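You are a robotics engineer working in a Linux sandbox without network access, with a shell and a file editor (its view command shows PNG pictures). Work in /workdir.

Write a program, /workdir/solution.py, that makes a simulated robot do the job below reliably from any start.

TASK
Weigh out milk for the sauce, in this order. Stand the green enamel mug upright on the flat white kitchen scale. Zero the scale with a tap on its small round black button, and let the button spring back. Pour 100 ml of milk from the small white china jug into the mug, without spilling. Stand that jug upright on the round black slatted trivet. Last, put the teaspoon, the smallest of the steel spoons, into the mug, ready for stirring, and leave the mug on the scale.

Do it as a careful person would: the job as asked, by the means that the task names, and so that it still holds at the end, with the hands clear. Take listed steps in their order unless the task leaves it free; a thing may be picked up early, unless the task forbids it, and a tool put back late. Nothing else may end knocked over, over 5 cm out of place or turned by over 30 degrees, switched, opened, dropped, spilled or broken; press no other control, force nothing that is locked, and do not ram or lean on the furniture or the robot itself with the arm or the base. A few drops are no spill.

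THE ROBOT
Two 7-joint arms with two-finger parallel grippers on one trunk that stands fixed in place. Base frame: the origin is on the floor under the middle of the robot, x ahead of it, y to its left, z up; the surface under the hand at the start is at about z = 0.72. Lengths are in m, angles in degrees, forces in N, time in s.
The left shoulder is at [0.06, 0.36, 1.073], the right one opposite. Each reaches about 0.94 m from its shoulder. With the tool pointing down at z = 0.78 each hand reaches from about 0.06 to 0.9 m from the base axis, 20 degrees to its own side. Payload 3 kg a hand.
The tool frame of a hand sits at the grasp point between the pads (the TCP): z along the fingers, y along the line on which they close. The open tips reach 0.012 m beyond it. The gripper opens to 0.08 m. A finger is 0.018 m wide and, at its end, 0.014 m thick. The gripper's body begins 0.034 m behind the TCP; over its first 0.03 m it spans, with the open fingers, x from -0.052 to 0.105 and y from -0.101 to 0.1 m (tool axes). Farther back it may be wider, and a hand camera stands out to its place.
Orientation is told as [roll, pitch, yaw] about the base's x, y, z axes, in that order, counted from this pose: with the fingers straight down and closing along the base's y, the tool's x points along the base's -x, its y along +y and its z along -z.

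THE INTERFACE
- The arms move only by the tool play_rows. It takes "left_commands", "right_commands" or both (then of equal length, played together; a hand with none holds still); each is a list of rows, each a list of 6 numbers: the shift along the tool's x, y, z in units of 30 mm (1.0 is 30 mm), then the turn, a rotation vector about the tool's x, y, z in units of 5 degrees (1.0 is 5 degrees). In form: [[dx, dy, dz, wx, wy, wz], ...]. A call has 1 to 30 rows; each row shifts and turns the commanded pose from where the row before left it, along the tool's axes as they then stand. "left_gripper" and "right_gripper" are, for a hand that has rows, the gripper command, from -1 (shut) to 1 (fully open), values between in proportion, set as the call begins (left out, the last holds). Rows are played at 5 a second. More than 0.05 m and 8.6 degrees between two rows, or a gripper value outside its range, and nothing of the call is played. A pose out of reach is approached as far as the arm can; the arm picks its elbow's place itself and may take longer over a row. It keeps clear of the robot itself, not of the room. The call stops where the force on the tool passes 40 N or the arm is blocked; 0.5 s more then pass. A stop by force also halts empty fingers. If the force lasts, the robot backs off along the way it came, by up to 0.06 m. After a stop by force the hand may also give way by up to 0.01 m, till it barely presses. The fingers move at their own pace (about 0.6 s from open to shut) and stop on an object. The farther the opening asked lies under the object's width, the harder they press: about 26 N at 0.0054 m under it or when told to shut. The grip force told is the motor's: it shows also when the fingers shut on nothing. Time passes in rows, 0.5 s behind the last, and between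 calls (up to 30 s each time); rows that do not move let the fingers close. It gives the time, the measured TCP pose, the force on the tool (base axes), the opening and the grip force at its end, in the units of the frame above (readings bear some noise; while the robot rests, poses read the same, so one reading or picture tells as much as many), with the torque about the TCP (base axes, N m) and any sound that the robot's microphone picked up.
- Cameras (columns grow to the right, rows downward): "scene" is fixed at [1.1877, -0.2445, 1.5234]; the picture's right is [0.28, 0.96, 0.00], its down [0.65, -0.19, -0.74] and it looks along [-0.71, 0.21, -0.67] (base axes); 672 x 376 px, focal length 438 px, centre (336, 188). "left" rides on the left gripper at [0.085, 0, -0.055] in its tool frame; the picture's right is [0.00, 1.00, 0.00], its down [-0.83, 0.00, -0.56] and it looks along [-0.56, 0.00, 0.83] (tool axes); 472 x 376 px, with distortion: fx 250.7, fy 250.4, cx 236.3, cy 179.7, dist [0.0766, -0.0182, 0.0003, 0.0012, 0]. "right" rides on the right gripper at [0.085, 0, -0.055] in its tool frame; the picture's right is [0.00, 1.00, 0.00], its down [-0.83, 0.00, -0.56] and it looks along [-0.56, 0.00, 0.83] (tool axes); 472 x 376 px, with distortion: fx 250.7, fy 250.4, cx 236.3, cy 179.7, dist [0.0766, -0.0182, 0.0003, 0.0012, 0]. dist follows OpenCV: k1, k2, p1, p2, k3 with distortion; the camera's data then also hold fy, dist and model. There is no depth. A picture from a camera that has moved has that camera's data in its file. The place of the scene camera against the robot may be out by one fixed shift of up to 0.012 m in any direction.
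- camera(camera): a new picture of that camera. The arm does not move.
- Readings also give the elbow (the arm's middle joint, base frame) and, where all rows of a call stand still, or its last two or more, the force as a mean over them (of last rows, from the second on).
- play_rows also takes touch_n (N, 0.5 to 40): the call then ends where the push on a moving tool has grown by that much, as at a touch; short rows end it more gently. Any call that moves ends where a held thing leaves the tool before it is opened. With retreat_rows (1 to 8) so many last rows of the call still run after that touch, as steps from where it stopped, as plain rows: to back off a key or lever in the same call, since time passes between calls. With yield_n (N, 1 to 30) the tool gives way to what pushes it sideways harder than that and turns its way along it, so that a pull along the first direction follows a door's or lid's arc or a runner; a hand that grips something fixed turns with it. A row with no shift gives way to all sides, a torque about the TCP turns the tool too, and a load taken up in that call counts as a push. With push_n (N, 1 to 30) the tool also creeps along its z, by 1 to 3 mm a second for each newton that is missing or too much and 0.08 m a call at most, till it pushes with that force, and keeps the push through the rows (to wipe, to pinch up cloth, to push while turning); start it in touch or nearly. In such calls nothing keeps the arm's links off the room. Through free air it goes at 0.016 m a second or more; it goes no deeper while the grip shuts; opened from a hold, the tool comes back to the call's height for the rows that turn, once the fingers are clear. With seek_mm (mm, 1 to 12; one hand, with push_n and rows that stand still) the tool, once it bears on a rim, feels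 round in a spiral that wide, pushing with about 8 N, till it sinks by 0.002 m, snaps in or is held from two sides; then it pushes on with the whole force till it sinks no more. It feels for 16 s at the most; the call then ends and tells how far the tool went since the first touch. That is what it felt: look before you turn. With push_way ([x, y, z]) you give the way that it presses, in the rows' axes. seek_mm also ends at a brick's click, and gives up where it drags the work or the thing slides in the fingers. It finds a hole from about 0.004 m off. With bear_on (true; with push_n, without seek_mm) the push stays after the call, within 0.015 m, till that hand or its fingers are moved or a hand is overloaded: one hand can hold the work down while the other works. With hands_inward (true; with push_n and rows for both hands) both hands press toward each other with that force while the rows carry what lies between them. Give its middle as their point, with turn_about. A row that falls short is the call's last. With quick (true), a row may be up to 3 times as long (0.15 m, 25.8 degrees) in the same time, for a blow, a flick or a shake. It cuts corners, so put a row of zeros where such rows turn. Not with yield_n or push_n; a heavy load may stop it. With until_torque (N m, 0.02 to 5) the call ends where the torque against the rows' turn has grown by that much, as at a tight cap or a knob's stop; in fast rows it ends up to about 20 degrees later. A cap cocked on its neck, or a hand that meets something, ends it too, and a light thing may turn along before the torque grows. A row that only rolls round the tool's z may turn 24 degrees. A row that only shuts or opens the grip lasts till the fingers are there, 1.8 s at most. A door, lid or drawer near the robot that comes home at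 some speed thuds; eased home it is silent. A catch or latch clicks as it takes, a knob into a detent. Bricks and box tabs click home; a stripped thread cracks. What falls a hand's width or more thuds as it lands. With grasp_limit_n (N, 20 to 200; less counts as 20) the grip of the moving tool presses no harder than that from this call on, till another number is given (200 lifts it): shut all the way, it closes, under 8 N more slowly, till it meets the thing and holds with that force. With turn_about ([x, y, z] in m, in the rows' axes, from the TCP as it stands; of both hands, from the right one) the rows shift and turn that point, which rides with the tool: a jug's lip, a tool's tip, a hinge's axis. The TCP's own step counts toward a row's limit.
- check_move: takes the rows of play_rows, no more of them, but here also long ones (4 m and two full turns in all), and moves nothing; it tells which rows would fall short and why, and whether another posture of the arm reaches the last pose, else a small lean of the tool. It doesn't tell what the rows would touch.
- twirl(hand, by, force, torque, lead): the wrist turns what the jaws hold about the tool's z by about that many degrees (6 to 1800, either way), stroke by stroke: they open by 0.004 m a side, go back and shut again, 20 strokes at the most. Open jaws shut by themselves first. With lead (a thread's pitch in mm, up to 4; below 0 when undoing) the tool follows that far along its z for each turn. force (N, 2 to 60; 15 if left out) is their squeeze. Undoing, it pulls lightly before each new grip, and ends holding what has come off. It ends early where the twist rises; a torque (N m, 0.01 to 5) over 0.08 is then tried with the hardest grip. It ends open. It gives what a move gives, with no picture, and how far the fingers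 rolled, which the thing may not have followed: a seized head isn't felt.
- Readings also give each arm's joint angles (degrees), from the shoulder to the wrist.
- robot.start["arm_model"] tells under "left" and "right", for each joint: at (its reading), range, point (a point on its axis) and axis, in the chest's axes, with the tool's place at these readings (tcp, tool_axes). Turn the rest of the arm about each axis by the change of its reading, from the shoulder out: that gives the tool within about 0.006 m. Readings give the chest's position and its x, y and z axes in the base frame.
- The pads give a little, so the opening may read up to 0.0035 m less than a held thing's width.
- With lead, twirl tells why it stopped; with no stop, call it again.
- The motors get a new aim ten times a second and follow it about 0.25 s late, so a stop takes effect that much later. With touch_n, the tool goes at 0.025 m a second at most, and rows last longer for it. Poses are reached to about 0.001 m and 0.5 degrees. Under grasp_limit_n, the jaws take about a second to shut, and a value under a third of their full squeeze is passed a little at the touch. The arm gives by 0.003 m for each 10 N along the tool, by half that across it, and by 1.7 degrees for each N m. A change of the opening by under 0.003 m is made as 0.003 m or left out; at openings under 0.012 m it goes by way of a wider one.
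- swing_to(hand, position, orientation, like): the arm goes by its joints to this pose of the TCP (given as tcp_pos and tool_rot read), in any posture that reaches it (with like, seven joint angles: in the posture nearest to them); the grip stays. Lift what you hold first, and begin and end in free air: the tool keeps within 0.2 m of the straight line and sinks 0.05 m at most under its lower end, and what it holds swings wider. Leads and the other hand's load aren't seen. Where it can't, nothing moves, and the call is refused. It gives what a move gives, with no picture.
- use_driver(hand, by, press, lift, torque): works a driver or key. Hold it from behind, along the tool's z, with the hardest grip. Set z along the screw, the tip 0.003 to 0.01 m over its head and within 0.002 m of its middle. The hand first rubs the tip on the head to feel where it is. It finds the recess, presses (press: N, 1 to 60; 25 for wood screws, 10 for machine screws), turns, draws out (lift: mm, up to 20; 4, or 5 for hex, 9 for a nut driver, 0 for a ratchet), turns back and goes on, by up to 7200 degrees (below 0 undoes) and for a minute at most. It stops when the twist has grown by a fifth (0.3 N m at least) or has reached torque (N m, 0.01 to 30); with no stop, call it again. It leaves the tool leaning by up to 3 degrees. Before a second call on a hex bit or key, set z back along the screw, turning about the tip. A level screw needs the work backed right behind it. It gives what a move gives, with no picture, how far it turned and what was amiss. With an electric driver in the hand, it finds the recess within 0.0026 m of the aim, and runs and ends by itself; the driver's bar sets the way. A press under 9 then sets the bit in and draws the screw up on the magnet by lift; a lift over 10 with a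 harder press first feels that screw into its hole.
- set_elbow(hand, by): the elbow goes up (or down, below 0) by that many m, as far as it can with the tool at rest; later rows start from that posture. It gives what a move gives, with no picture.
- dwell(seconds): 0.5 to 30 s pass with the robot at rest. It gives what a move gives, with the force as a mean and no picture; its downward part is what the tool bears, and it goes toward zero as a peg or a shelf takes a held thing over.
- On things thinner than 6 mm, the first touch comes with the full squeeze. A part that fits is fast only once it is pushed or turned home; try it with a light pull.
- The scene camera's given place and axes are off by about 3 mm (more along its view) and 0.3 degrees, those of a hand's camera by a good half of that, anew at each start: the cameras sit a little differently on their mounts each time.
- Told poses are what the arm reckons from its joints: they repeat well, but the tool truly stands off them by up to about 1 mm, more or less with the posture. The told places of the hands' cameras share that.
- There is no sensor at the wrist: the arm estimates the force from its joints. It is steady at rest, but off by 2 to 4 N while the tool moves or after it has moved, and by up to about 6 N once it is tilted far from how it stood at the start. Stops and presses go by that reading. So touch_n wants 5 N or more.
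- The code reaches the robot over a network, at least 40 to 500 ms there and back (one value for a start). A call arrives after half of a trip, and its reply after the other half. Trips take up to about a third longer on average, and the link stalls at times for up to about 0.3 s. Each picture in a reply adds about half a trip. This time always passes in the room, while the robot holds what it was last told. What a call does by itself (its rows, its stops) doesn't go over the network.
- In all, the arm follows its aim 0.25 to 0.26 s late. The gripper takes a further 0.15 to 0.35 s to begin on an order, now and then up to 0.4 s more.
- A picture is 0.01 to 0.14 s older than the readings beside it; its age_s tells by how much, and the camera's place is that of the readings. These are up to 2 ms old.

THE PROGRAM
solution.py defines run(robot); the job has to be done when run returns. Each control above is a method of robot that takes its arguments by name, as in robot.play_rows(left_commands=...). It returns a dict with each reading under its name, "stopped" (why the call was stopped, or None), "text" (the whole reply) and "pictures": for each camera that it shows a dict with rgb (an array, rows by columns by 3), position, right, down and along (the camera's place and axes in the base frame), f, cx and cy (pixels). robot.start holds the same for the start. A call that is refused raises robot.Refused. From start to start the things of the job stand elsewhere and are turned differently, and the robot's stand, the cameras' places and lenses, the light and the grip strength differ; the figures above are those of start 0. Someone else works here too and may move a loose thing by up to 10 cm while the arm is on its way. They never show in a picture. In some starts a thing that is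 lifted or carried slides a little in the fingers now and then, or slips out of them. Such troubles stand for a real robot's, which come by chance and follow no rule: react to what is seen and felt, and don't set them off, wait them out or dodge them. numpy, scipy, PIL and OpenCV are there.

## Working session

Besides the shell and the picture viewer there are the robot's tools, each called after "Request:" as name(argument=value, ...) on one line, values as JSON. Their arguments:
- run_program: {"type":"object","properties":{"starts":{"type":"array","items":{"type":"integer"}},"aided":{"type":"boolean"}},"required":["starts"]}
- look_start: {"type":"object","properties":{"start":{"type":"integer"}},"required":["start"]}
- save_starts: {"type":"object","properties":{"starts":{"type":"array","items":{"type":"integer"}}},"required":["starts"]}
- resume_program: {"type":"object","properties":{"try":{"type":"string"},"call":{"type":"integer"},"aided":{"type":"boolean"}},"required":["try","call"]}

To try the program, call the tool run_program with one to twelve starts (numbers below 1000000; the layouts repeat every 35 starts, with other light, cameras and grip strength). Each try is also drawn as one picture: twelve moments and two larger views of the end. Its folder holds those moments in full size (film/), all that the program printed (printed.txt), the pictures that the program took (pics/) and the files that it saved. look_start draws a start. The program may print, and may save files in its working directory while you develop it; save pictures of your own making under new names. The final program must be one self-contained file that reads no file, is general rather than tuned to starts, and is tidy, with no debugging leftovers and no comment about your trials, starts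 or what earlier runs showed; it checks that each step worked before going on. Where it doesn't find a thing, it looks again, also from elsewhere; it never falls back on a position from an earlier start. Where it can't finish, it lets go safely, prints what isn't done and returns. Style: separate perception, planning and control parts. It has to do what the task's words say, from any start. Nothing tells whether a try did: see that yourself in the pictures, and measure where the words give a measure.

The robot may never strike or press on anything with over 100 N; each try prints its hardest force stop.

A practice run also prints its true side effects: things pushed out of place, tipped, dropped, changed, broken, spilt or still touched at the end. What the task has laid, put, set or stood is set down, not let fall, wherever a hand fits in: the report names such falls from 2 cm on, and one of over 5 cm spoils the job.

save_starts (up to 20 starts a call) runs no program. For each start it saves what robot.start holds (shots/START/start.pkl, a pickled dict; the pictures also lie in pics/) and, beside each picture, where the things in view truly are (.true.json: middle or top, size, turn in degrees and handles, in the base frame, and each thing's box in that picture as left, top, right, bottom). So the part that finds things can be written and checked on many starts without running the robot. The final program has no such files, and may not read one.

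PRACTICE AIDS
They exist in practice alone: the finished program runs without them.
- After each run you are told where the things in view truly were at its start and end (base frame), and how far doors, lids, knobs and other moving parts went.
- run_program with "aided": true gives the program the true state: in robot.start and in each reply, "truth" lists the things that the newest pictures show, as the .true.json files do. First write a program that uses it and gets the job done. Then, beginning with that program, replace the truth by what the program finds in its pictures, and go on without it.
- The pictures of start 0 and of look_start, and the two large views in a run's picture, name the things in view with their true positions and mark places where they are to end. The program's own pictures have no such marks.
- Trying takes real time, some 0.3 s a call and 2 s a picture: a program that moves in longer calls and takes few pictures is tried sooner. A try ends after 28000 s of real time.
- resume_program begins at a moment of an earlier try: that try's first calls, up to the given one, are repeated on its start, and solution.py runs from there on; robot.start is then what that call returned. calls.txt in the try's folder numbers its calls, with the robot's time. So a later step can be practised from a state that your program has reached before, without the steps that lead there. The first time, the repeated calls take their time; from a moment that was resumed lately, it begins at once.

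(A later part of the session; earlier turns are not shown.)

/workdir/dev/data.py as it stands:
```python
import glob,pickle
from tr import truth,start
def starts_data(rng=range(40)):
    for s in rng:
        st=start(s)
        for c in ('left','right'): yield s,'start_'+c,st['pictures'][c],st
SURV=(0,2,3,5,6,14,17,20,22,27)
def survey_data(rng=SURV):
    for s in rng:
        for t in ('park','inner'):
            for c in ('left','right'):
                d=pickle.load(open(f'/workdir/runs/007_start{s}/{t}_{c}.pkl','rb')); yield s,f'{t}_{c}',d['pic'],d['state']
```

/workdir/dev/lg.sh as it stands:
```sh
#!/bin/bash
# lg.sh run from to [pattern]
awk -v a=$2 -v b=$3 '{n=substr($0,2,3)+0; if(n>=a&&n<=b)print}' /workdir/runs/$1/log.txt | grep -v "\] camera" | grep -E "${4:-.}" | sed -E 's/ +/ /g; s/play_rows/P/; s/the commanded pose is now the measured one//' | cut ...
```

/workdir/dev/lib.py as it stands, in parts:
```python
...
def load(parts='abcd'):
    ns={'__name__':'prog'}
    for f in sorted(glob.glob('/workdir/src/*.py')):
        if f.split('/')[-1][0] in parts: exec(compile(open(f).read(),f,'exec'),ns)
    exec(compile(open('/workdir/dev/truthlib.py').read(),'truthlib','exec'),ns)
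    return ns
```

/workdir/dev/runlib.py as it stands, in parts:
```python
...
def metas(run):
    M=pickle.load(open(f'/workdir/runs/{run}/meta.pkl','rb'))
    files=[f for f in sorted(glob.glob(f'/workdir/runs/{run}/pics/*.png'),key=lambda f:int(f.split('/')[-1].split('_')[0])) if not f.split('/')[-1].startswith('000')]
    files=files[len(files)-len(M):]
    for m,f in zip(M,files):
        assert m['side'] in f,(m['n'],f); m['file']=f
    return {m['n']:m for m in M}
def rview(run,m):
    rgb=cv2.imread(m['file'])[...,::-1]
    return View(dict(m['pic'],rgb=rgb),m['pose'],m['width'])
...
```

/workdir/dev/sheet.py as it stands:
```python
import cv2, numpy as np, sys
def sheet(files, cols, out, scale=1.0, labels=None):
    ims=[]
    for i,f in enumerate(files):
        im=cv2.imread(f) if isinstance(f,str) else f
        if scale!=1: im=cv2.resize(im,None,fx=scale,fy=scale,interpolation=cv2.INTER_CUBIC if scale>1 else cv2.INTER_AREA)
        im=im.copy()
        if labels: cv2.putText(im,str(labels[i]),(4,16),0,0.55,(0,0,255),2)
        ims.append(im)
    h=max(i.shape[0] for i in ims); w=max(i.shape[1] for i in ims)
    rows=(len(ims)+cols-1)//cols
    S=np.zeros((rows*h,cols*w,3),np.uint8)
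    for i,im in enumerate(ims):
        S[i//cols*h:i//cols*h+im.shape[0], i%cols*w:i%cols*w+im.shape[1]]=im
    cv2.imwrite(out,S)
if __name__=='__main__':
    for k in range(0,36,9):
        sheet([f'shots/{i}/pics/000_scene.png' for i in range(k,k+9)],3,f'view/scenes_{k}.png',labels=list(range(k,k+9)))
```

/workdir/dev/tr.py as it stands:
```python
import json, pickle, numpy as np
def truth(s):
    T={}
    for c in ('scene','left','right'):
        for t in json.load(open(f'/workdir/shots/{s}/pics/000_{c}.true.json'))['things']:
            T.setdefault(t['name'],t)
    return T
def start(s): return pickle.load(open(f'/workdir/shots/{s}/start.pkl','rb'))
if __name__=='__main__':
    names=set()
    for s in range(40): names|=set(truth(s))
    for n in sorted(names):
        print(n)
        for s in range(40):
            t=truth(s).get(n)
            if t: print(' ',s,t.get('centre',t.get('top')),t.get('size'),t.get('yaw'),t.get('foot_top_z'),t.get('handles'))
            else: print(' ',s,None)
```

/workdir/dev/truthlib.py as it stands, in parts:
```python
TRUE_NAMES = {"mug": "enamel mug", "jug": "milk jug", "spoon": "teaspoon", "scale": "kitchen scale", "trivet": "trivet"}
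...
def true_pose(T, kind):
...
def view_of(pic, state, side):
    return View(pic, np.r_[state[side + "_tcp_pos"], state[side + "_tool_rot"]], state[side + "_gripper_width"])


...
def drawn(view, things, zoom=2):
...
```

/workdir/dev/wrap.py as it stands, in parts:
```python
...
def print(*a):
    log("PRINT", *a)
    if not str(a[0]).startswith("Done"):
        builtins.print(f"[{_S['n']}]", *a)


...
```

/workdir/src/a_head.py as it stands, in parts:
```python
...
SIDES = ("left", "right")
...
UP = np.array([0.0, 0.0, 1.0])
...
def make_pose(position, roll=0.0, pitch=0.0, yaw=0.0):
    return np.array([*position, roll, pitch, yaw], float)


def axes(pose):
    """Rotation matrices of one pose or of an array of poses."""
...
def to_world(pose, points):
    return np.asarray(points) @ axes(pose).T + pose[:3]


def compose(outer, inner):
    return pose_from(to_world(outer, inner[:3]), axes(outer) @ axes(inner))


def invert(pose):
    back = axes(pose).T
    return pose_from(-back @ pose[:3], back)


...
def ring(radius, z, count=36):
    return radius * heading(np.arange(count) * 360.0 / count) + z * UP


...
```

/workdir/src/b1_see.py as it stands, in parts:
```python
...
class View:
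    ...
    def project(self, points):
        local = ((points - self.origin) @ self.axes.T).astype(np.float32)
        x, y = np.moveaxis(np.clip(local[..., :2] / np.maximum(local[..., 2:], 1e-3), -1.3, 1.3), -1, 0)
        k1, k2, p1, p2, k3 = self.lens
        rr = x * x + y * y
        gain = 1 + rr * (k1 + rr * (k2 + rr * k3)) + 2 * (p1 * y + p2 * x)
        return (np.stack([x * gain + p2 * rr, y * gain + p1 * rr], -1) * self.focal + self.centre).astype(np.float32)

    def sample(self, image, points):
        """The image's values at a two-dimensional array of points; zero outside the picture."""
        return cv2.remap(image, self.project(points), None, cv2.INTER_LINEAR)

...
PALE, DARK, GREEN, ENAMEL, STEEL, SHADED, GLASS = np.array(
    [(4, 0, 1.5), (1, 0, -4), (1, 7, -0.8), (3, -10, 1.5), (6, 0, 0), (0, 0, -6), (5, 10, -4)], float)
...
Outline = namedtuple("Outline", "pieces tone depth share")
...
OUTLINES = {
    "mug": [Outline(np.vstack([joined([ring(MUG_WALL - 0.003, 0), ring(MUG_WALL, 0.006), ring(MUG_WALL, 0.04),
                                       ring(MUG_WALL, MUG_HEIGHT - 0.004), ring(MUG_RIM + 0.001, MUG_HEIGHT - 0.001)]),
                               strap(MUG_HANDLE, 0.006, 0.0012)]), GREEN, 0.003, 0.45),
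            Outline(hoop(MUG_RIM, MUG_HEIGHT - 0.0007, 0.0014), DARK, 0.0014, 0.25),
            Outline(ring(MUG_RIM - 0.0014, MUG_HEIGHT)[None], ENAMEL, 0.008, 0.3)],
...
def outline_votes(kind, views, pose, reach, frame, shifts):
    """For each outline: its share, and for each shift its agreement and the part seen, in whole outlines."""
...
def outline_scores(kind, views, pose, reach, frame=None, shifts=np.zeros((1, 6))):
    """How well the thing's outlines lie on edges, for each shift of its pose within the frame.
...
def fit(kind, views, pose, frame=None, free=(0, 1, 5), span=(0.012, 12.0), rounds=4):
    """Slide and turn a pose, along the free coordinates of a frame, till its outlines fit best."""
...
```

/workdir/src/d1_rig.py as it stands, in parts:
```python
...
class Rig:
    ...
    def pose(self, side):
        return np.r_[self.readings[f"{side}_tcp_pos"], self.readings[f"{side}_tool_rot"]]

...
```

```bash
cd /workdir/dev && cat t_plan.py t_aside.py lib.py truthlib.py; ls ../runs | wc -l; ls ../runs | tail -30 | tr '\n' ' '
```

```text
import sys,time; from lib import load
globals().update(load('abc'))
from data import *
np.set_printoptions(precision=3,suppress=True,linewidth=200)
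def best(ps): return min(ps,key=lambda p:p.cost) if ps else None
def desc(p): return 'NONE' if p is None else f'{p.side[0]}{p.cost:.1f}'
def both(ps): return '/'.join(desc(best([p for p in ps if p.side==sd])) for sd in SIDES)
for s in map(int,sys.argv[2:]):
    T=completed(truth(s)); st=start(s); t0=time.time()
    P=Planner(st); th={k:true_pose(T,k) for k in TRUE_NAMES}
    if th['scale'] is None: continue
    if sys.argv[1]=='c': base=Carver([view_of(pic,x,tag.split('_')[1]) for _,tag,pic,x in list(starts_data([s]))+list(survey_data([s]))],th).relief()
    else: base=true_relief(T)
    def rel(*ex): return base.with_things({k:v for k,v in th.items() if k not in ex})
    out=[s,th['scale'][:2]]
    def fetch(kind,goals):
        r=rel(kind); on=lambda pose:P.hauls(kind,pose,GRIPS[kind][0](pose,r),goals,r)
        ps=on(th[kind]); out.extend([kind,both(ps)])
        if not ps or ps[0].cost>5:
            t=time.time(); st=P.stopovers(on,th[kind],r); p2=P.hauls(kind,th[kind],GRIPS[kind][1](th[kind],r),lambda sd,h:st,r)
            out.append(f'(stop {len(st)} {both(p2)} {time.time()-t:.0f}s)')
            if p2 and (not ps or p2[0].cost+2<ps[0].cost):
                ps=on(compose(p2[0].path[-1],invert(p2[0].choice.hand))); out.append(both(ps))
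        return ps
    p=fetch('mug',lambda sd,h:mug_goals(th['scale'],P.shoulders))[0]
    th['mug']=compose(p.path[-1],invert(p.choice.hand))
    r=rel(); ps=sum([P.tap(sd,th['scale'],r) for sd in SIDES],[]); out+=['tap',both(ps),best(ps).path[-1][3:]]
    pl=fetch('jug',lambda sd,h:pour_goals(th['mug'],h,P.arms[sd].shoulder)); r=rel('jug')
    for sd in SIDES:
      for p in [p for p in pl if p.side==sd][:3]:
        w=best(P.watch(p,th['scale'],th['mug']))
        out.append('w'+desc(w))
        if w:
            i=-len(POUR_TILTS)-1
            d=best(P.deliver(sd,'jug',p.path[i],p.choice.hand,p.joints[i],trivet_goals(th['trivet']),r))
            out.append('t'+desc(d)); break
    th['jug']=raised(th['trivet'],TRIVET_HEIGHT)
    ps=fetch('spoon',lambda sd,h:spoon_goals(th['mug'],h))
    if ps: out+=[ps[0].choice.hand[3:],round(compose(ps[0].path[-1],invert(ps[0].choice.hand))[4])]
    print(*out,f'{time.time()-t0:.0f}s',flush=True)
from runlib import *
from data import *
run,s,n=sys.argv[1],int(sys.argv[2]),int(sys.argv[3])
M=metas(run); S=states_from_log(run); m=M[n]; side,kind,grip,hold=m['load'][:4]; pose,q=S[n][side]
P=Planner(start(s)); T=completed(truth(s)); th=dict(m['things']); origin=true_pose(T,kind)
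base=Carver([rview(run,M[k]) for k in list(M)[:4]],{k:true_pose(T,k) for k in TRUE_NAMES}).relief()
r=base.with_things({k:v for k,v in th.items() if k!=kind})
spots=sorted(r.free_spots(0.07),key=lambda p:flat_distance(p,origin)); print(len(spots),pose,np.degrees(q),compose(pose,invert(hold)))
goals=[standing_goal(p,origin[5]+t,10*flat_distance(p,origin)) for p,t in product(spots[:36:3],range(0,360,45))]
ps=P.deliver(side,kind,pose,hold,q,goals,r); print(len(ps),ps and (ps[0].cost,ps[0].path))
c,path=next(carry_paths(kind,compose(pose,invert(hold)),hold,goals[0],r)); print(unwrapped([pose]+path),P.arms[side].stretch(np.array(path)))
"""Load the program's parts into one namespace, plus helpers that use the truth."""
import glob, sys, numpy as np
sys.path.insert(0,'/workdir/dev')
def load(parts='abcd'):
    ns={'__name__':'prog'}
    for f in sorted(glob.glob('/workdir/src/*.py')):
        if f.split('/')[-1][0] in parts: exec(compile(open(f).read(),f,'exec'),ns)
    exec(compile(open('/workdir/dev/truthlib.py').read(),'truthlib','exec'),ns)
    return ns

TRUE_NAMES = {"mug": "enamel mug", "jug": "milk jug", "spoon": "teaspoon", "scale": "kitchen scale", "trivet": "trivet"}


CLUSTER = {"kitchen scale": (-0.018, 0, 0.17, 0.22, -90, 0.738), "ladle": (0.017, 0.255, 0.309, 0.082, 180, 0.807),
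           "groundnut bowl": (-0.068, -0.195, 0.15, 0.148, 180, 0.788), "mortar": (0.082, -0.22, 0.13, 0.127, 180, 0.81),
           "serving spoon": (0.017, 0.155, 0.268, 0.057, 180, 0.742), "salt dish": (0.042, -0.365, 0.09, 0.088, 180, 0.766),
           "pestle": (0.132, -0.015, 0.15, 0.04, 90, 0.759), "utensil crock": (0.257, 0.125, 0.11, 0.11, 0, 0.88),
           "bowl of boiled managu": (0.0, -0.55, 0.2, 0.2, 0, 0.8)}


def completed(T):
    T = dict(T)
    pan = T["kitchen scale pan"]["top"]
    for name, (dx, dy, a, b, yaw, top) in CLUSTER.items():
        T.setdefault(name, {"centre": [pan[0] + dx, pan[1] + dy, 0], "size": [a, b], "yaw": yaw, "foot_top_z": [TABLE, top]})
    return T


def true_pose(T, kind):
    t = T.get(TRUE_NAMES[kind])
    if t is None:
        return None
    yaw = t["yaw"]
    if kind == "trivet":
        c = t.get("centre", t.get("top"))
        return make_pose((c[0], c[1], TABLE))
    c, foot = np.array(t["centre"], float), t["foot_top_z"][0]
    if kind == "mug":
        c = c - 0.016 * heading(yaw)
    if kind == "jug":
        c, yaw = c - 0.0175 * heading(yaw), yaw + 180
    if kind == "scale":
        yaw += 90
    return make_pose((c[0], c[1], foot), yaw=wrap(yaw))


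def true_relief(T):
    relief = Relief(np.full(Relief.SHAPE, TABLE), np.zeros(Relief.SHAPE, bool))
    P = relief.places
    for name, t in T.items():
        if "foot_top_z" not in t or name in ("enamel mug", "milk jug", "teaspoon") or t["foot_top_z"][0] > 0.76:
            continue
        local = (P - [*t["centre"][:2], 0]) @ axes(make_pose((0, 0, 0), yaw=t["yaw"]))
        a, b = t["size"][0] / 2, t["size"][1] / 2
        top = t["foot_top_z"][1]
        if abs(a - b) < 0.006:
            inside = np.hypot(local[..., 0], local[..., 1]) < a
        else:
            inside = (np.abs(local[..., 0]) < a) & (np.abs(local[..., 1]) < b)
        if name == "ladle":
            inside &= (local[..., 0] > a - 0.08) | (np.abs(local[..., 1]) < 0.012)
        relief.heights[inside] = np.maximum(relief.heights[inside], top)
    pan = T["kitchen scale"]["centre"]
    relief.clear[:] = (relief.heights <= TABLE) & (P[..., 0] > pan[0] - 0.42) & (P[..., 1] < pan[1] + 0.52)
    return relief


def view_of(pic, state, side):
    return View(pic, np.r_[state[side + "_tcp_pos"], state[side + "_tool_rot"]], state[side + "_gripper_width"])


def load_view(f):
    import pickle
    d = pickle.load(open(f, "rb"))
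    return view_of(d["pic"], d["state"], "left" if "left" in f.split("/")[-1] else "right"), d


def drawn(view, things, zoom=2):
    im = cv2.resize(view.rgb[:, :, ::-1].astype(np.uint8), None, fx=zoom, fy=zoom, interpolation=cv2.INTER_CUBIC)
    for c in cv2.findContours((view.tones[..., 3] < 0.5).astype(np.uint8), cv2.RETR_LIST, cv2.CHAIN_APPROX_NONE)[0]:
        cv2.polylines(im, [c * zoom], True, (0, 255, 255))
    for kind, pose in things:
        if pose is None:
            continue
        for pieces, *_ in OUTLINES[kind]:
            P, N = view.outline(to_world(pose, pieces), 2 * view.pixel_size(pose))
            for p in view.project(P):
                cv2.circle(im, tuple(int(round(x * 16)) for x in (p + 0.5) * zoom - 0.5), 10, (0, 0, 255), -1, shift=4)
    return im


def true_jug(m):
    c = np.array(m["centre"]); az = m["yaw"] + 180
    h = np.array(m["handles"][0]) - c
    t = np.degrees(np.arctan2(h[2], -h @ heading(az)) - np.arctan2(0.014, 0.053))
    p = make_pose((0, 0, 0), pitch=m["tilt"] * (1 if t > 0 else -1), yaw=az)
    p[:3] = c - axes(p) @ [-0.0175, 0, 0.05]
    return p
40
007_start27 007_start3 007_start5 007_start6 008_start0 008_start13 008_start24 008_start9 009_start13 010_start13 011_start0 011_start13 011_start24 011_start9 012_start0 012_start13 012_start24 012_start9 013_start37 013_start38 013_start40 013_start41 013_start43 013_start50 013_start52 013_start55 013_start58 013_start60 013_start62 013_start68 
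```

```bash
cd /workdir/dev && python runlib.py 3 013_start50:13m,17m,21m,25m,13,21; W=200 ./lg.sh 013_start50 0 26 "SEE|PRINT"
```

```text
[ 10 19.0] SEE scale 0.91 [ 0.6788 0.1912 0.72 0. -0. -0.2638] notruth
[ 10 19.0] SEE trivet 0.83 [ 0.4849 -0.4276 0.72 0. -0. 0. ] err [0.9 2.4 0. ] [0. 0. 0.] tilt 0
[ 10 19.0] SEE mug 0.53 [ 0.3474 0.2299 0.72 0. -0. -93.5533] err [-1.5 -2. 0. ] [ 0. 0. -0.6] tilt 0
[ 10 19.0] SEE jug 0.8 [ 0.3693 -0.2252 0.72 0. -0. 103.9712] err [1.5 3.8 0. ] [ 0. 0. -0.] tilt 0
[ 10 19.0] SEE spoon 0.62 [ 0.3259 0.4741 0.72 0. -0. 81.5583] err [-0.1 1.1 0. ] [ 0. 0. -0.4] tilt 0
[ 13 52.9] SEE mug 0.2 [ 0.3496 0.233 0.72 0. -0. -91.868 ] err [0.8 1. 0. ] [0. 0. 1.1] tilt 0
[ 13 52.9] PRINT Trying again: the mug is not in view.
[ 17 62.0] SEE mug 0.27 [ 0.3525 0.2292 0.72 0. -0. -96.5632] err [ 3.7 -2.8 0. ] [ 0. 0. -3.6] tilt 0
[ 21 71.2] SEE mug 0.26 [ 0.353 0.2304 0.72 0. -0. -96.0388] err [ 4.2 -1.5 0. ] [ 0. 0. -3.] tilt 0
[ 25 81.2] SEE mug 0.24 [ 0.3502 0.2271 0.72 0. -0. -94.7593] err [ 1.3 -4.9 0. ] [ 0. 0. -1.8] tilt 0
```

View /workdir/view/a.png

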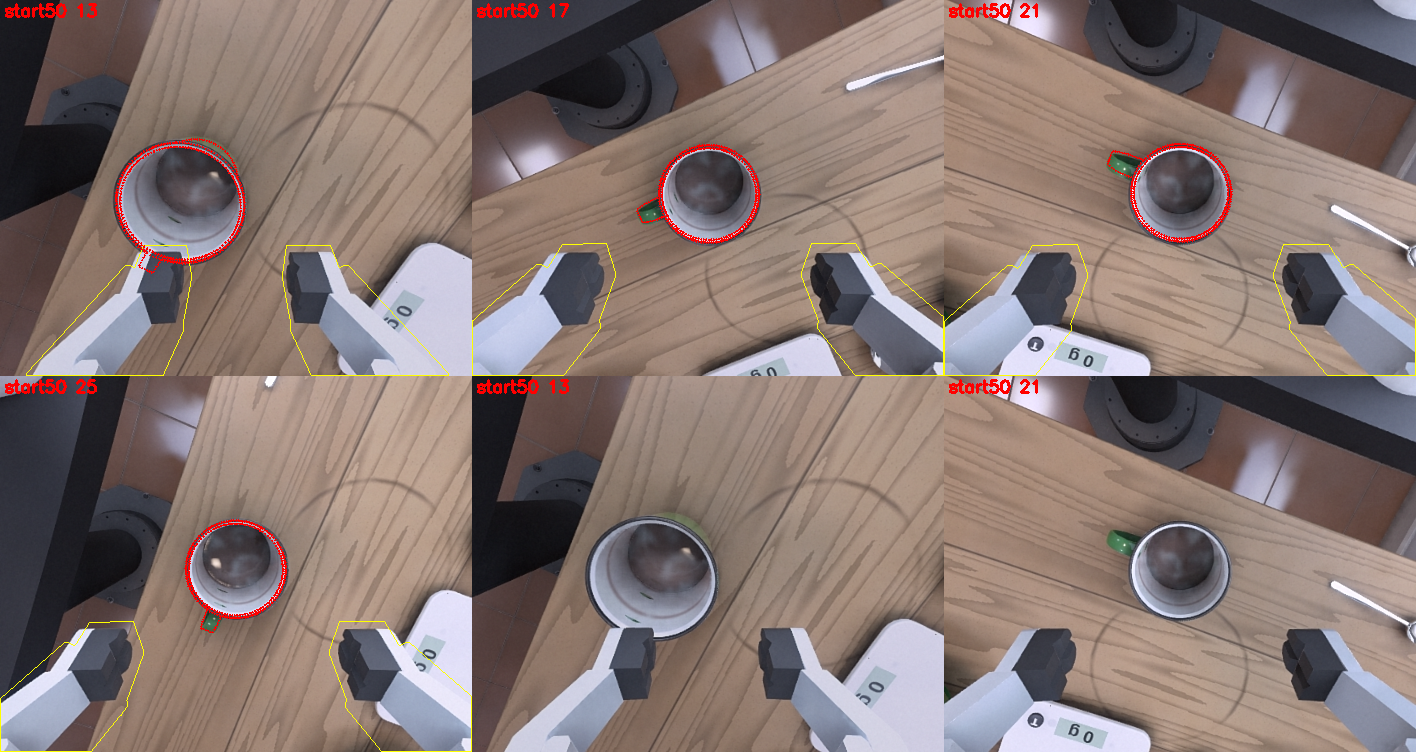

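```bash
cd /workdir/dev && cat > t_mug.py <<'EOF'
from runlib import *
run='013_start50'; M=metas(run)
ims=[]
for n in (13,17,21,25):
    m=M[n]; v=rview(run,m); t=true_pose(m['truth'],'mug')
    s=fit('mug',[v],t,span=(0.005,4),rounds=3)
    print(n,round(s.score,2),((s.pose-t)[:2]*1000).round(1),[(sh,np.round(a[0],2),np.round(b[0],2)) for sh,a,b in outline_votes('mug',[v],s.pose,0.002,s.pose,np.zeros((1,6)))])
    im=drawn(v,[('mug',s.pose)],4); c=(v.project(s.pose[None,:3]+0.08*UP)[0]*4).astype(int)
    ims.append(im[c[1]-300:c[1]+300,c[0]-300:c[0]+300])
    # radial profile
    r=np.arange(0.034,0.052,0.001); 
    pr=v.sample(v.tones,np.array([to_world(s.pose,ring(x,0.0795,36)) for x in r]))
    print(np.c_[r*1000,np.median(pr,1)[:,:3]].T.round(2))
sheet(ims,2,'/workdir/view/a.png')
EOF
python t_mug.py
```

```text
13 0.2 [0.7 0.9] [(0.45, np.float64(0.09), np.float64(0.81)), (0.25, np.float64(0.08), np.float64(0.87)), (0.3, np.float64(0.37), np.float64(0.87))]
[[34.   35.   36.   37.   38.   39.   40.   41.   42.   43.   44.   45.   46.   47.   48.   49.   50.   51.  ]
 [ 0.08  0.1   0.12  0.13  0.13  0.13  0.13  0.12  0.12  0.12  0.1   0.02 -0.14 -0.19 -0.21 -0.23 -0.23 -0.24]
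 [-0.06 -0.05 -0.04 -0.04 -0.04 -0.04 -0.04 -0.04 -0.04 -0.04 -0.04 -0.04 -0.04 -0.03 -0.03 -0.02 -0.02 -0.02]
 [ 4.85  4.87  4.87  5.02  5.15  5.13  5.04  5.    4.82  4.69  4.66  4.68  4.66  4.58  4.6   4.63  4.67  4.73]]
17 0.27 [ 3.6 -2.8] [(0.45, np.float64(0.34), np.float64(1.0)), (0.25, np.float64(0.2), np.float64(1.0)), (0.3, np.float64(0.21), np.float64(1.0))]
[[34.   35.   36.   37.   38.   39.   40.   41.   42.   43.   44.   45.   46.   47.   48.   49.   50.   51.  ]
 [ 0.08  0.09  0.1   0.1   0.1   0.09  0.1   0.11  0.1   0.09  0.11  0.03 -0.06 -0.14 -0.19 -0.22 -0.22 -0.23]
 [-0.05 -0.05 -0.04 -0.04 -0.04 -0.04 -0.05 -0.05 -0.05 -0.05 -0.04 -0.03 -0.04 -0.03 -0.03 -0.03 -0.02 -0.02]
 [ 4.83  4.88  4.9   4.98  5.04  4.96  4.67  4.6   4.56  4.68  4.76  4.85  4.78  4.72  4.69  4.68  4.71  4.74]]
21 0.26 [ 4.1 -1.5] [(0.45, np.float64(0.34), np.float64(1.0)), (0.25, np.float64(0.22), np.float64(1.0)), (0.3, np.float64(0.18), np.float64(1.0))]
[[34.   35.   36.   37.   38.   39.   40.   41.   42.   43.   44.   45.   46.   47.   48.   49.   50.   51.  ]
 [ 0.08  0.08  0.08  0.09  0.09  0.1   0.1   0.1   0.08  0.08  0.06 -0.02 -0.13 -0.17 -0.18 -0.2  -0.21 -0.22]
 [-0.05 -0.05 -0.04 -0.04 -0.04 -0.04 -0.04 -0.05 -0.05 -0.05 -0.04 -0.03 -0.03 -0.03 -0.03 -0.02 -0.02 -0.02]
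 [ 4.87  4.88  4.9   4.96  5.06  5.06  4.86  4.59  4.61  4.72  4.94  4.92  4.89  4.78  4.8   4.81  4.83  4.84]]
25 0.24 [ 1.3 -4.9] [(0.45, np.float64(0.22), np.float64(1.0)), (0.25, np.float64(0.22), np.float64(1.0)), (0.3, np.float64(0.28), np.float64(1.0))]
[[34.   35.   36.   37.   38.   39.   40.   41.   42.   43.   44.   45.   46.   47.   48.   49.   50.   51.  ]
 [ 0.09  0.11  0.11  0.1   0.09  0.11  0.11  0.11  0.1   0.1   0.1   0.03 -0.1  -0.18 -0.23 -0.24 -0.24 -0.24]
 [-0.05 -0.05 -0.04 -0.04 -0.05 -0.05 -0.05 -0.05 -0.05 -0.05 -0.04 -0.03 -0.03 -0.03 -0.03 -0.02 -0.02 -0.02]
 [ 4.86  4.93  4.95  5.    5.07  4.91  4.76  4.58  4.57  4.62  4.67  4.71  4.72  4.7   4.69  4.74  4.75  4.76]]
```

View /workdir/view/a.png

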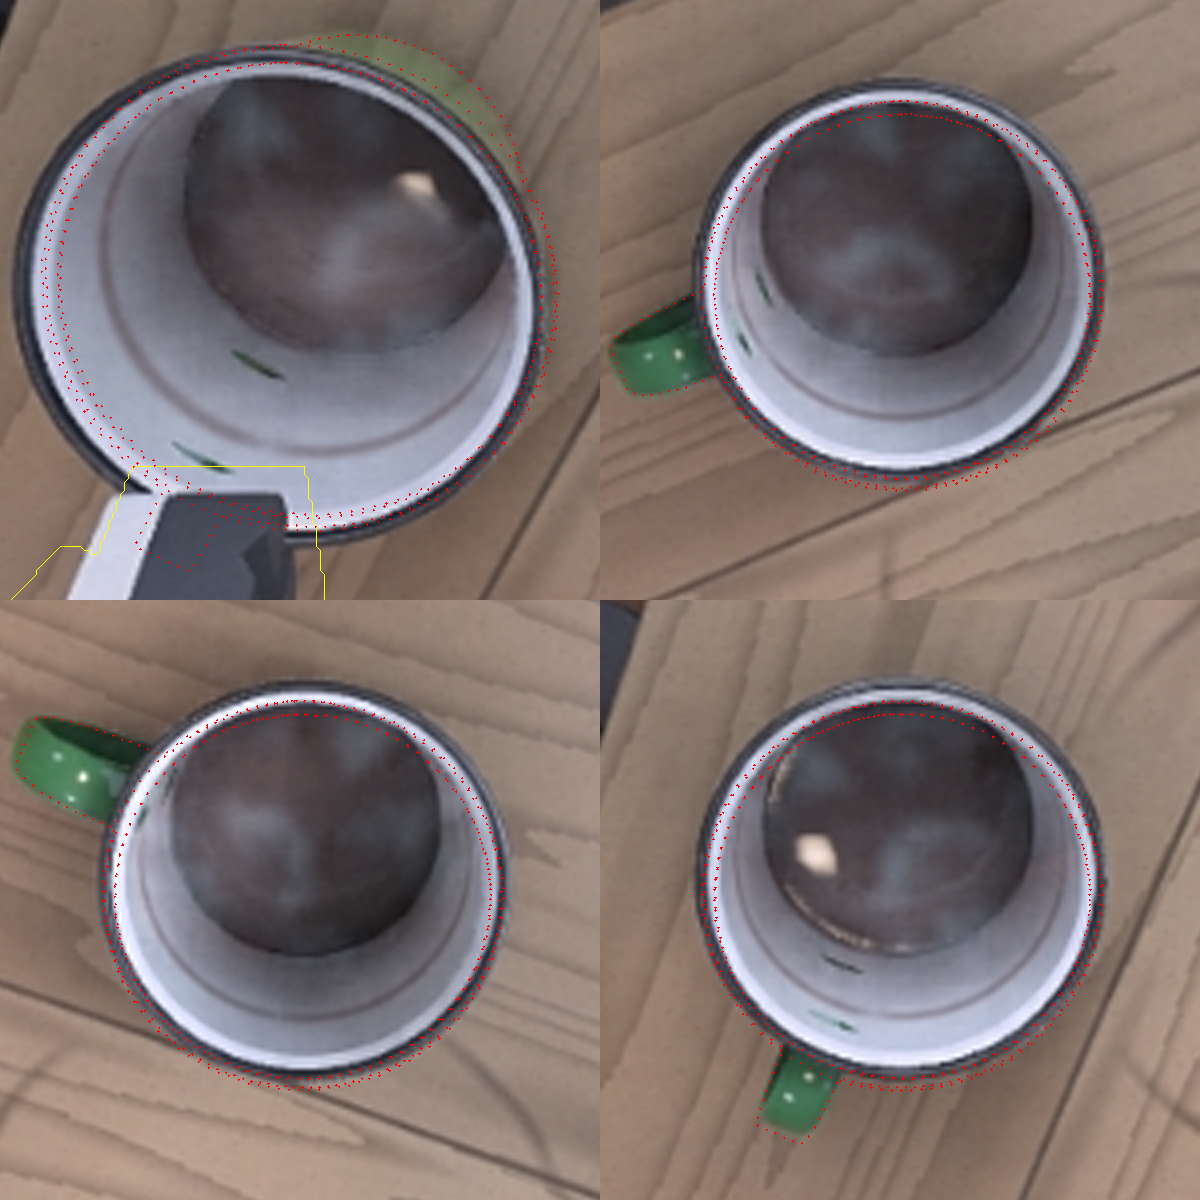

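```bash
cd /workdir/dev && cat > t_sz.py <<'EOF'
from runlib import *
from data import *
import collections
for k,name in TRUE_NAMES.items():
    d=collections.defaultdict(list)
    for s in range(40):
        t=truth(s).get(name)
        if t and 'size' in t: d[(tuple(t['size']),round(t['foot_top_z'][1]-t['foot_top_z'][0],3))].append(s)
    print(k,dict(d))
import glob
for r in sorted(glob.glob('/workdir/runs/01[23]*')):
    M=pickle.load(open(r+'/meta.pkl','rb')); out={}
    for m in M:
        for k,name in TRUE_NAMES.items():
            t=m['truth'].get(name)
            if t and 'size' in t and k not in out: out[k]=(t['size'],round(t['foot_top_z'][1]-t['foot_top_z'][0],3))
    print(r.split('/')[-1],out)
M=metas('013_start50'); print(M[13]['truth']['enamel mug'],M[13]['pic'],M[13]['pose'])
EOF
python t_sz.py
```

```text
mug {((0.118, 0.086, 0.08), 0.08): [0, 1, 2, 3, 4, 5, 6, 7, 8, 9, 10, 11, 12, 13, 14, 15, 16, 17, 18, 19, 20, 21, 22, 23, 24, 25, 26, 27, 28, 29, 30, 31, 32, 33, 34, 35, 36, 37, 38, 39]}
jug {((0.115, 0.075, 0.1), 0.1): [0, 1, 2, 3, 4, 5, 6, 7, 8, 9, 10, 11, 12, 13, 14, 15, 16, 17, 18, 19, 20, 21, 22, 23, 24, 25, 26, 27, 28, 29, 30, 31, 32, 33, 34, 35, 36, 37, 38, 39]}
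spoon {((0.14, 0.029, 0.014), 0.014): [0, 1, 2, 3, 4, 5, 6, 7, 8, 9, 10, 11, 12, 13, 14, 15, 16, 17, 18, 19, 20, 21, 22, 23, 24, 25, 26, 27, 28, 29, 30, 31, 32, 33, 34, 35, 36, 37, 38, 39]}
scale {((0.17, 0.22, 0.018), 0.018): [1, 2, 4, 5, 6, 7, 9, 11, 12, 13, 14, 15, 16, 17, 22, 23, 24, 26, 28, 29, 30, 32, 33, 34, 39]}Traceback (most recent call last):
  File "/workdir/dev/t_sz.py", line 8, in <module>
    if t and 'size' in t: d[(tuple(t['size']),round(t['foot_top_z'][1]-t['foot_top_z'][0],3))].append(s)
                                                    ~^^^^^^^^^^^^^^
KeyError: 'foot_top_z'
```

```bash
cd /workdir/dev && sed -i "s/if t and 'size' in t/if t and 'foot_top_z' in t/" t_sz.py && python t_sz.py | tail -22 | cut -c1-900
```

```text
mug {((0.118, 0.086, 0.08), 0.08): [0, 1, 2, 3, 4, 5, 6, 7, 8, 9, 10, 11, 12, 13, 14, 15, 16, 17, 18, 19, 20, 21, 22, 23, 24, 25, 26, 27, 28, 29, 30, 31, 32, 33, 34, 35, 36, 37, 38, 39]}
jug {((0.115, 0.075, 0.1), 0.1): [0, 1, 2, 3, 4, 5, 6, 7, 8, 9, 10, 11, 12, 13, 14, 15, 16, 17, 18, 19, 20, 21, 22, 23, 24, 25, 26, 27, 28, 29, 30, 31, 32, 33, 34, 35, 36, 37, 38, 39]}
spoon {((0.14, 0.029, 0.014), 0.014): [0, 1, 2, 3, 4, 5, 6, 7, 8, 9, 10, 11, 12, 13, 14, 15, 16, 17, 18, 19, 20, 21, 22, 23, 24, 25, 26, 27, 28, 29, 30, 31, 32, 33, 34, 35, 36, 37, 38, 39]}
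scale {((0.17, 0.22, 0.018), 0.018): [1, 2, 4, 5, 6, 7, 9, 11, 12, 13, 14, 15, 16, 17, 22, 23, 24, 26, 28, 29, 30, 32, 33, 34, 39]}
trivet {}
012_start0 {'mug': ([0.118, 0.086, 0.08], 0.08), 'jug': ([0.115, 0.075, 0.1], 0.1), 'spoon': ([0.14, 0.029, 0.014], 0.014), 'trivet': ([0.18, 0.18, 0.018], 0.018), 'scale': ([0.17, 0.22, 0.018], 0.018)}
012_start13 {'mug': ([0.118, 0.086, 0.08], 0.08), 'jug': ([0.115, 0.075, 0.1], 0.1), 'spoon': ([0.14, 0.029, 0.014], 0.014), 'trivet': ([0.18, 0.18, 0.018], 0.018), 'scale': ([0.17, 0.22, 0.018], 0.018)}
012_start24 {'mug': ([0.118, 0.086, 0.08], 0.08), 'jug': ([0.115, 0.075, 0.1], 0.1), 'spoon': ([0.14, 0.029, 0.014], 0.014), 'trivet': ([0.18, 0.18, 0.018], 0.018), 'scale': ([0.17, 0.22, 0.018], 0.018)}
012_start9 {'mug': ([0.118, 0.086, 0.08], 0.08), 'jug': ([0.115, 0.075, 0.1], 0.1), 'spoon': ([0.14, 0.029, 0.014], 0.014), 'trivet': ([0.18, 0.18, 0.018], 0.018), 'scale': ([0.17, 0.22, 0.018], 0.018)}
013_start37 {'mug': ([0.118, 0.086, 0.08], 0.08), 'jug': ([0.115, 0.075, 0.1], 0.1), 'spoon': ([0.14, 0.029, 0.014], 0.014), 'trivet': ([0.18, 0.18, 0.018], 0.018), 'scale': ([0.17, 0.22, 0.018], 0.018)}
013_start38 {'mug': ([0.118, 0.086, 0.08], 0.08), 'jug': ([0.115, 0.075, 0.1], 0.1), 'spoon': ([0.14, 0.029, 0.014], 0.014), 'trivet': ([0.18, 0.18, 0.018], 0.018), 'scale': ([0.17, 0.22, 0.018], 0.018)}
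013_start40 {'mug': ([0.118, 0.086, 0.08], 0.08), 'jug': ([0.115, 0.075, 0.1], 0.1), 'spoon': ([0.14, 0.029, 0.014], 0.014), 'trivet': ([0.18, 0.18, 0.018], 0.018), 'scale': ([0.17, 0.22, 0.018], 0.018)}
013_start41 {'mug': ([0.118, 0.086, 0.08], 0.08), 'jug': ([0.115, 0.075, 0.1], 0.1), 'spoon': ([0.14, 0.029, 0.014], 0.014), 'trivet': ([0.18, 0.18, 0.018], 0.018), 'scale': ([0.17, 0.22, 0.018], 0.018)}
013_start43 {'mug': ([0.118, 0.086, 0.08], 0.08), 'jug': ([0.115, 0.075, 0.1], 0.1), 'spoon': ([0.14, 0.029, 0.014], 0.014), 'trivet': ([0.18, 0.18, 0.018], 0.018), 'scale': ([0.17, 0.22, 0.018], 0.018)}
013_start50 {'mug': ([0.118, 0.086, 0.08], 0.08), 'jug': ([0.115, 0.075, 0.1], 0.1), 'spoon': ([0.14, 0.029, 0.014], 0.014), 'trivet': ([0.18, 0.18, 0.018], 0.018), 'scale': ([0.17, 0.22, 0.018], 0.018)}
013_start52 {'mug': ([0.118, 0.086, 0.08], 0.08), 'jug': ([0.115, 0.075, 0.1], 0.1), 'spoon': ([0.14, 0.029, 0.014], 0.014), 'trivet': ([0.18, 0.18, 0.018], 0.018), 'scale': ([0.17, 0.22, 0.018], 0.018)}
013_start55 {'mug': ([0.118, 0.086, 0.08], 0.08), 'jug': ([0.115, 0.075, 0.1], 0.1), 'spoon': ([0.14, 0.029, 0.014], 0.014), 'trivet': ([0.18, 0.18, 0.018], 0.018), 'scale': ([0.17, 0.22, 0.018], 0.018)}
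013_start58 {'mug': ([0.118, 0.086, 0.08], 0.08), 'jug': ([0.115, 0.075, 0.1], 0.1), 'spoon': ([0.14, 0.029, 0.014], 0.014), 'trivet': ([0.18, 0.18, 0.018], 0.018), 'scale': ([0.17, 0.22, 0.018], 0.018)}
013_start60 {'mug': ([0.118, 0.086, 0.08], 0.08), 'jug': ([0.115, 0.075, 0.1], 0.1), 'spoon': ([0.14, 0.029, 0.014], 0.014), 'trivet': ([0.18, 0.18, 0.018], 0.018), 'scale': ([0.17, 0.22, 0.018], 0.018)}
013_start62 {'mug': ([0.118, 0.086, 0.08], 0.08), 'jug': ([0.115, 0.075, 0.1], 0.1), 'spoon': ([0.14, 0.029, 0.014], 0.014), 'scale': ([0.17, 0.22, 0.018], 0.018), 'trivet': ([0.18, 0.18, 0.018], 0.018)}
013_start68 {'mug': ([0.118, 0.086, 0.08], 0.08), 'jug': ([0.115, 0.075, 0.1], 0.1), 'spoon': ([0.14, 0.029, 0.014], 0.014), 'trivet': ([0.18, 0.18, 0.018], 0.018), 'scale': ([0.17, 0.22, 0.018], 0.018)}
{'name': 'enamel mug', 'centre': [0.348, 0.216, 0.76], 'size': [0.118, 0.086, 0.08], 'yaw': -93.0, 'tilt': 0, 'foot_top_z': [0.72, 0.8], 'handles': [[0.345, 0.159, 0.771]]} {'position': array([0.3542, 0.3018, 0.9652]), 'right': array([0.896 , 0.444 , 0.0021]), 'down': array([ 0.4298, -0.8686,  0.2466]), 'along': array([ 0.1112, -0.22  , -0.9691]), 'f': 250.7, 'cx': 236.3, 'cy': 179.7, 'fy': 250.4, 'dist': array([ 0.0766, -0.0182,  0.0003,  0.0012,  0.    ]), 'model': 'radial', 'age_s': 0.087} [  0.3817   0.247    0.8847   0.2     19.9    -63.5   ]
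```

```bash
cd /workdir/dev && cat > t_cam.py <<'EOF'
"""Per run and hand: the camera shift (right, down, along) that best fits true poses."""
from runlib import *
from scipy.optimize import minimize
import copy
def shifted(v,x):
    w=copy.copy(v); w.origin=v.origin+x[:3]*1e-3@v.axes
    w.axes=v.axes@Rotation.from_rotvec(np.radians(x[3:]*0.2)@v.axes).as_matrix().T
    return w
for run in sorted(glob.glob('/workdir/runs/01[23]*')):
    run=run.split('/')[-1]; M=metas(run); out=[]
    for side in SIDES:
        items=[]
        for n,m in M.items():
            if m['side']!=side or m['load']: continue
            for k in ('mug','jug','scale'):
                t=m['truth'].get(TRUE_NAMES[k])
                if t and 'foot_top_z' in t and not t['tilt']:
                    p=true_pose(m['truth'],k); o=np.array(m['pic']['position'])
                    d=np.linalg.norm(p[:3]-o)
                    if d<0.33 and (p[:3]-o)@m['pic']['along']/d>0.85: items.append((k,n,p))
        items=items[::max(1,len(items)//6)][:6]
        if not items: continue
        vs={n:rview(run,M[n]) for _,n,_ in items}
        sc=[np.mean([fit(k,[shifted(vs[n],np.array([0,0,a,0,0,0.]))],p,free=(0,1),span=(0.005,4),rounds=3).score for k,n,p in items]) for a in range(-12,13,3)]
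        out.append(f"{side} {len(items)} best {3*np.argmax(sc)-12:+d} {sc[4]:.2f}->{max(sc):.2f}")
    print(run,out,flush=True)
EOF
OMP_NUM_THREADS=1 python t_cam.py
```

```text
012_start0 ['left 6 best -3 0.69->0.71', 'right 6 best +0 0.66->0.66']
012_start13 ['left 6 best -3 0.85->0.86', 'right 6 best -3 0.74->0.78']
012_start24 ['left 6 best +0 0.66->0.66', 'right 5 best -3 0.61->0.62']
012_start9 ['left 6 best +0 0.77->0.77', 'right 6 best -3 0.73->0.75']
013_start37 ['left 6 best +6 0.53->0.60', 'right 6 best +0 0.76->0.76']
013_start38 ['left 3 best +0 0.67->0.67']
013_start40 ['left 6 best +3 0.56->0.62', 'right 6 best -3 0.70->0.72']
013_start41 ['left 6 best +0 0.74->0.74', 'right 6 best +3 0.46->0.48']
013_start43 ['left 6 best +3 0.65->0.67']
013_start50 ['left 6 best +9 0.21->0.70']
013_start52 ['left 6 best +0 0.86->0.86', 'right 5 best -3 0.86->0.88']
013_start55 ['left 6 best +0 0.70->0.70', 'right 6 best +0 0.76->0.76']
013_start58 ['left 6 best +3 0.86->0.87', 'right 6 best -3 0.77->0.77']
013_start60 ['left 6 best +0 0.74->0.74', 'right 2 best +0 0.77->0.77']
013_start62 ['left 6 best +0 0.75->0.75', 'right 6 best +0 0.87->0.87']
013_start68 ['left 6 best +0 0.73->0.73', 'right 6 best -6 0.65->0.74']
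```

```bash
cd /workdir/dev && cat > t_fing.py <<'EOF'
from runlib import *
from data import *
ims=[]
for s,side in ((0,'left'),(3,'right'),(7,'left')):
    st=start(s); v=view_of(st['pictures'][side],st,side); print(st['pictures'][side]['f'],st['pictures'][side]['cx'],st['pictures'][side]['cy'],st['pictures'][side]['dist'],st[side+'_gripper_width'])
    im=v.rgb[230:376,60:412,::-1].astype(np.uint8)
    ims.append(cv2.resize(im,None,fx=4,fy=4,interpolation=cv2.INTER_CUBIC))
cv2.imwrite('/workdir/view/a.png',np.vstack(ims[:2]))
F=np.array([[start(s)['pictures'][sd][k] for k in ('f','cx','cy')] for s in range(40) for sd in SIDES]); print(F.min(0),F.max(0))
P=[]
for s in range(40):
    st=start(s)
    for sd in SIDES:
        h=np.r_[st[sd+'_tcp_pos'],st[sd+'_tool_rot']]; p=st['pictures'][sd]
        P.append(np.r_[to_world(invert(h),p['position']),np.array(p['along'])@axes(h),st[sd+'_gripper_width']])
P=np.array(P); print(P.min(0),P.max(0))
EOF
python t_fing.py
```

```text
250.7 236.3 179.7 [ 0.0766 -0.0182  0.0003  0.0012  0.    ] 0.08
250.7 236.3 179.7 [ 0.0766 -0.0182  0.0003  0.0012  0.    ] 0.0801
250.7 236.3 179.7 [ 0.0766 -0.0182  0.0003  0.0012  0.    ] 0.08
[250.7 236.3 179.7] [250.7 236.3 179.7]
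[-0.0858 -0.0006  0.0539  0.5602 -0.0021 -0.8284  0.0799] [-0.0846  0.0007  0.0555  0.5642  0.0012 -0.8257  0.0802]
```

View /workdir/view/a.png

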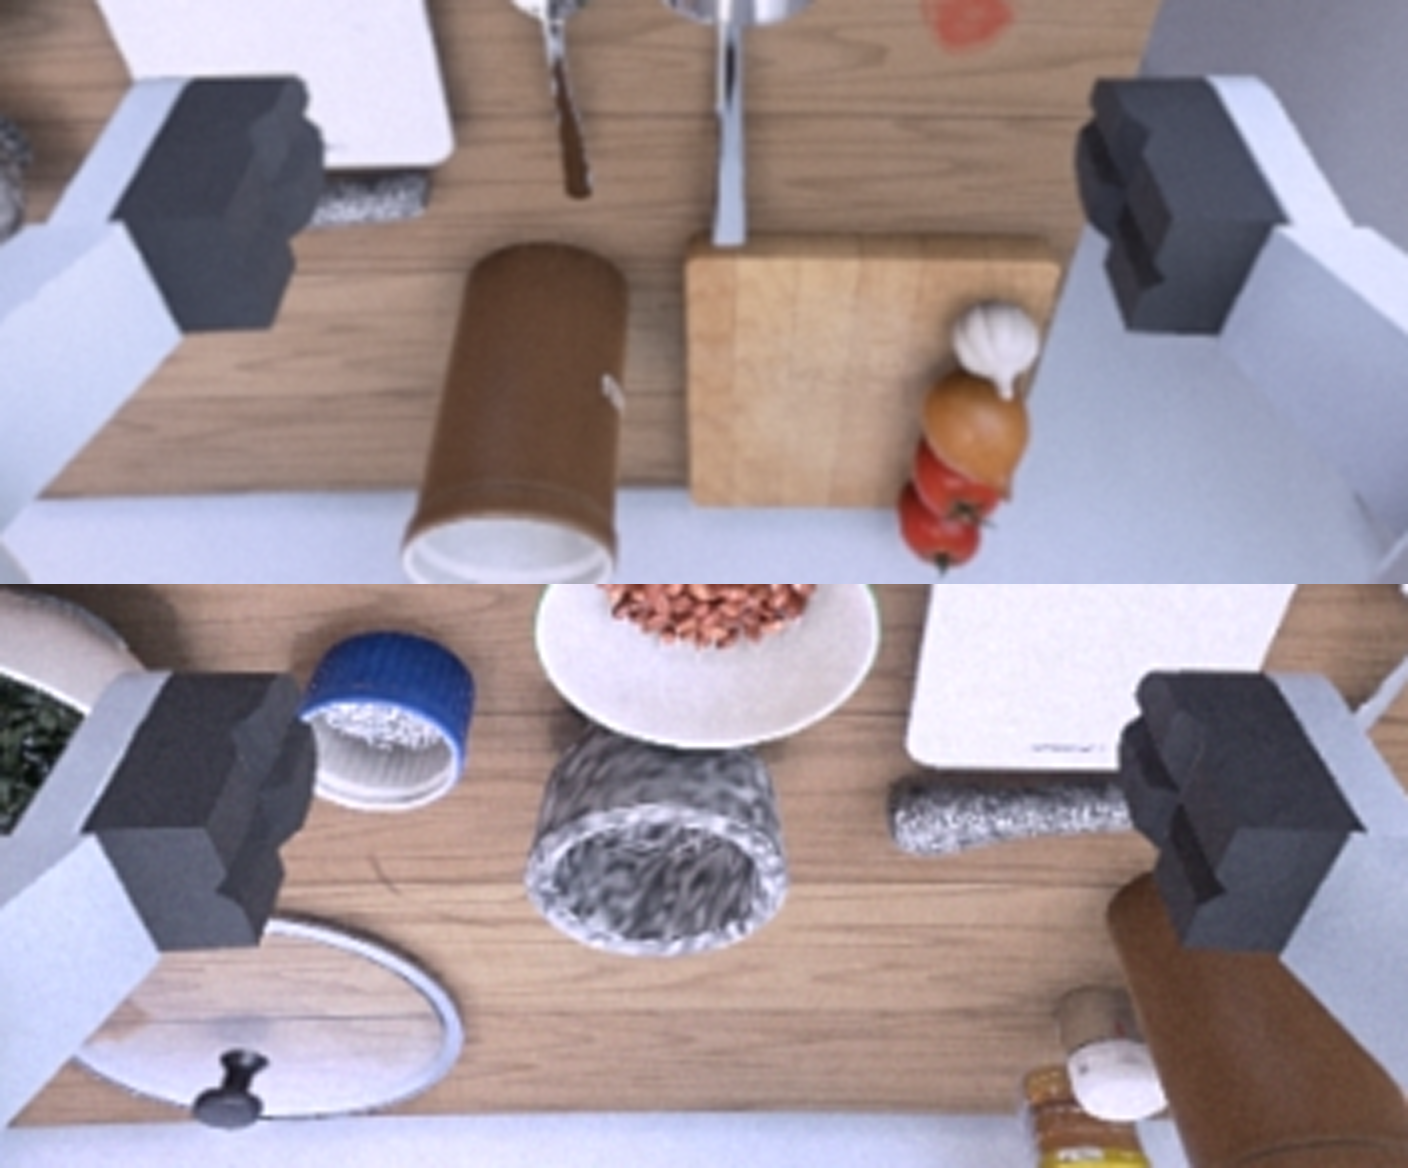

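```bash
cd /workdir/dev && cat > t_pad.py <<'EOF'
from runlib import *
from data import *
from scipy.optimize import minimize
def setpad(p):
    x,yi,yo,zl,zh=p
    box=np.array(list(product((-x,x),(yi,yo),(zl,zh))))
    OUTLINES['pads']=[Outline(np.array([box,box*[1,-1,1]]),SHADED*0.5,0.003,1.0)]
V=[]
for s in range(40):
    st=start(s)
    for sd in SIDES:
        v=view_of(st['pictures'][sd],st,sd); v.tones[...,3]=1; V.append((v,np.r_[st[sd+'_tcp_pos'],st[sd+'_tool_rot']]))
def off(v,h):
    s=fit('pads',[v],h,free=(0,1,2),span=(0.012,0),rounds=5); return s.score,to_world(invert(h),s.pose[:3])
p=np.array([0.009,0.0405,0.049,-0.0095,0.009])
for it in range(3):
    setpad(p); R=[off(v,h) for v,h in V]; O=np.array([r[1] for r in R]); print(p,np.round([r[0] for r in R],2).min(),np.mean([r[0] for r in R]),O.mean(0)*1e3,O.std(0)*1e3,flush=True)
    O-=O.mean(0)*[1,0,1]
    def f(q):
        setpad(q*1e-3); return -np.mean([outline_scores('pads',[v],compose(h,make_pose(o)),0.0005)[0] for (v,h),o in list(zip(V,O))[::4]])
    r=minimize(f,p*1e3,method='Nelder-Mead',options=dict(initial_simplex=p*1e3+np.vstack([np.zeros(5),np.eye(5)]),maxfev=150)); p=r.x*1e-3; print(r.fun)
setpad(p)
ims=[]
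for v,h in V[:8]:
    s,o=off(v,h); ims.append(drawn(v,[('pads',compose(h,make_pose(o)))],2)[440:752,120:824])
sheet(ims,2,'/workdir/view/a.png'); print(p)
EOF
OMP_NUM_THREADS=1 python t_pad.py
```

```text
[ 0.009   0.0405  0.049  -0.0095  0.009 ] 0.62 0.7826506507443133 [ 0.6808  0.0449 -3.6293] [1.5838 1.2195 1.7445]
-0.714297949021266
[ 0.0073  0.0395  0.0499 -0.0107  0.0059] 0.72 0.918249347940493 [ 0.7959  0.0539 -1.0984] [1.5236 1.2058 1.7354]
-0.7347090776911598
[ 0.0072  0.0394  0.0501 -0.0105  0.006 ] 0.71 0.9176528883279914 [ 0.969   0.0538 -1.3323] [1.537  1.2002 1.7396]
-0.7344406653229523
[ 0.0072  0.0395  0.0501 -0.0105  0.006 ]
```

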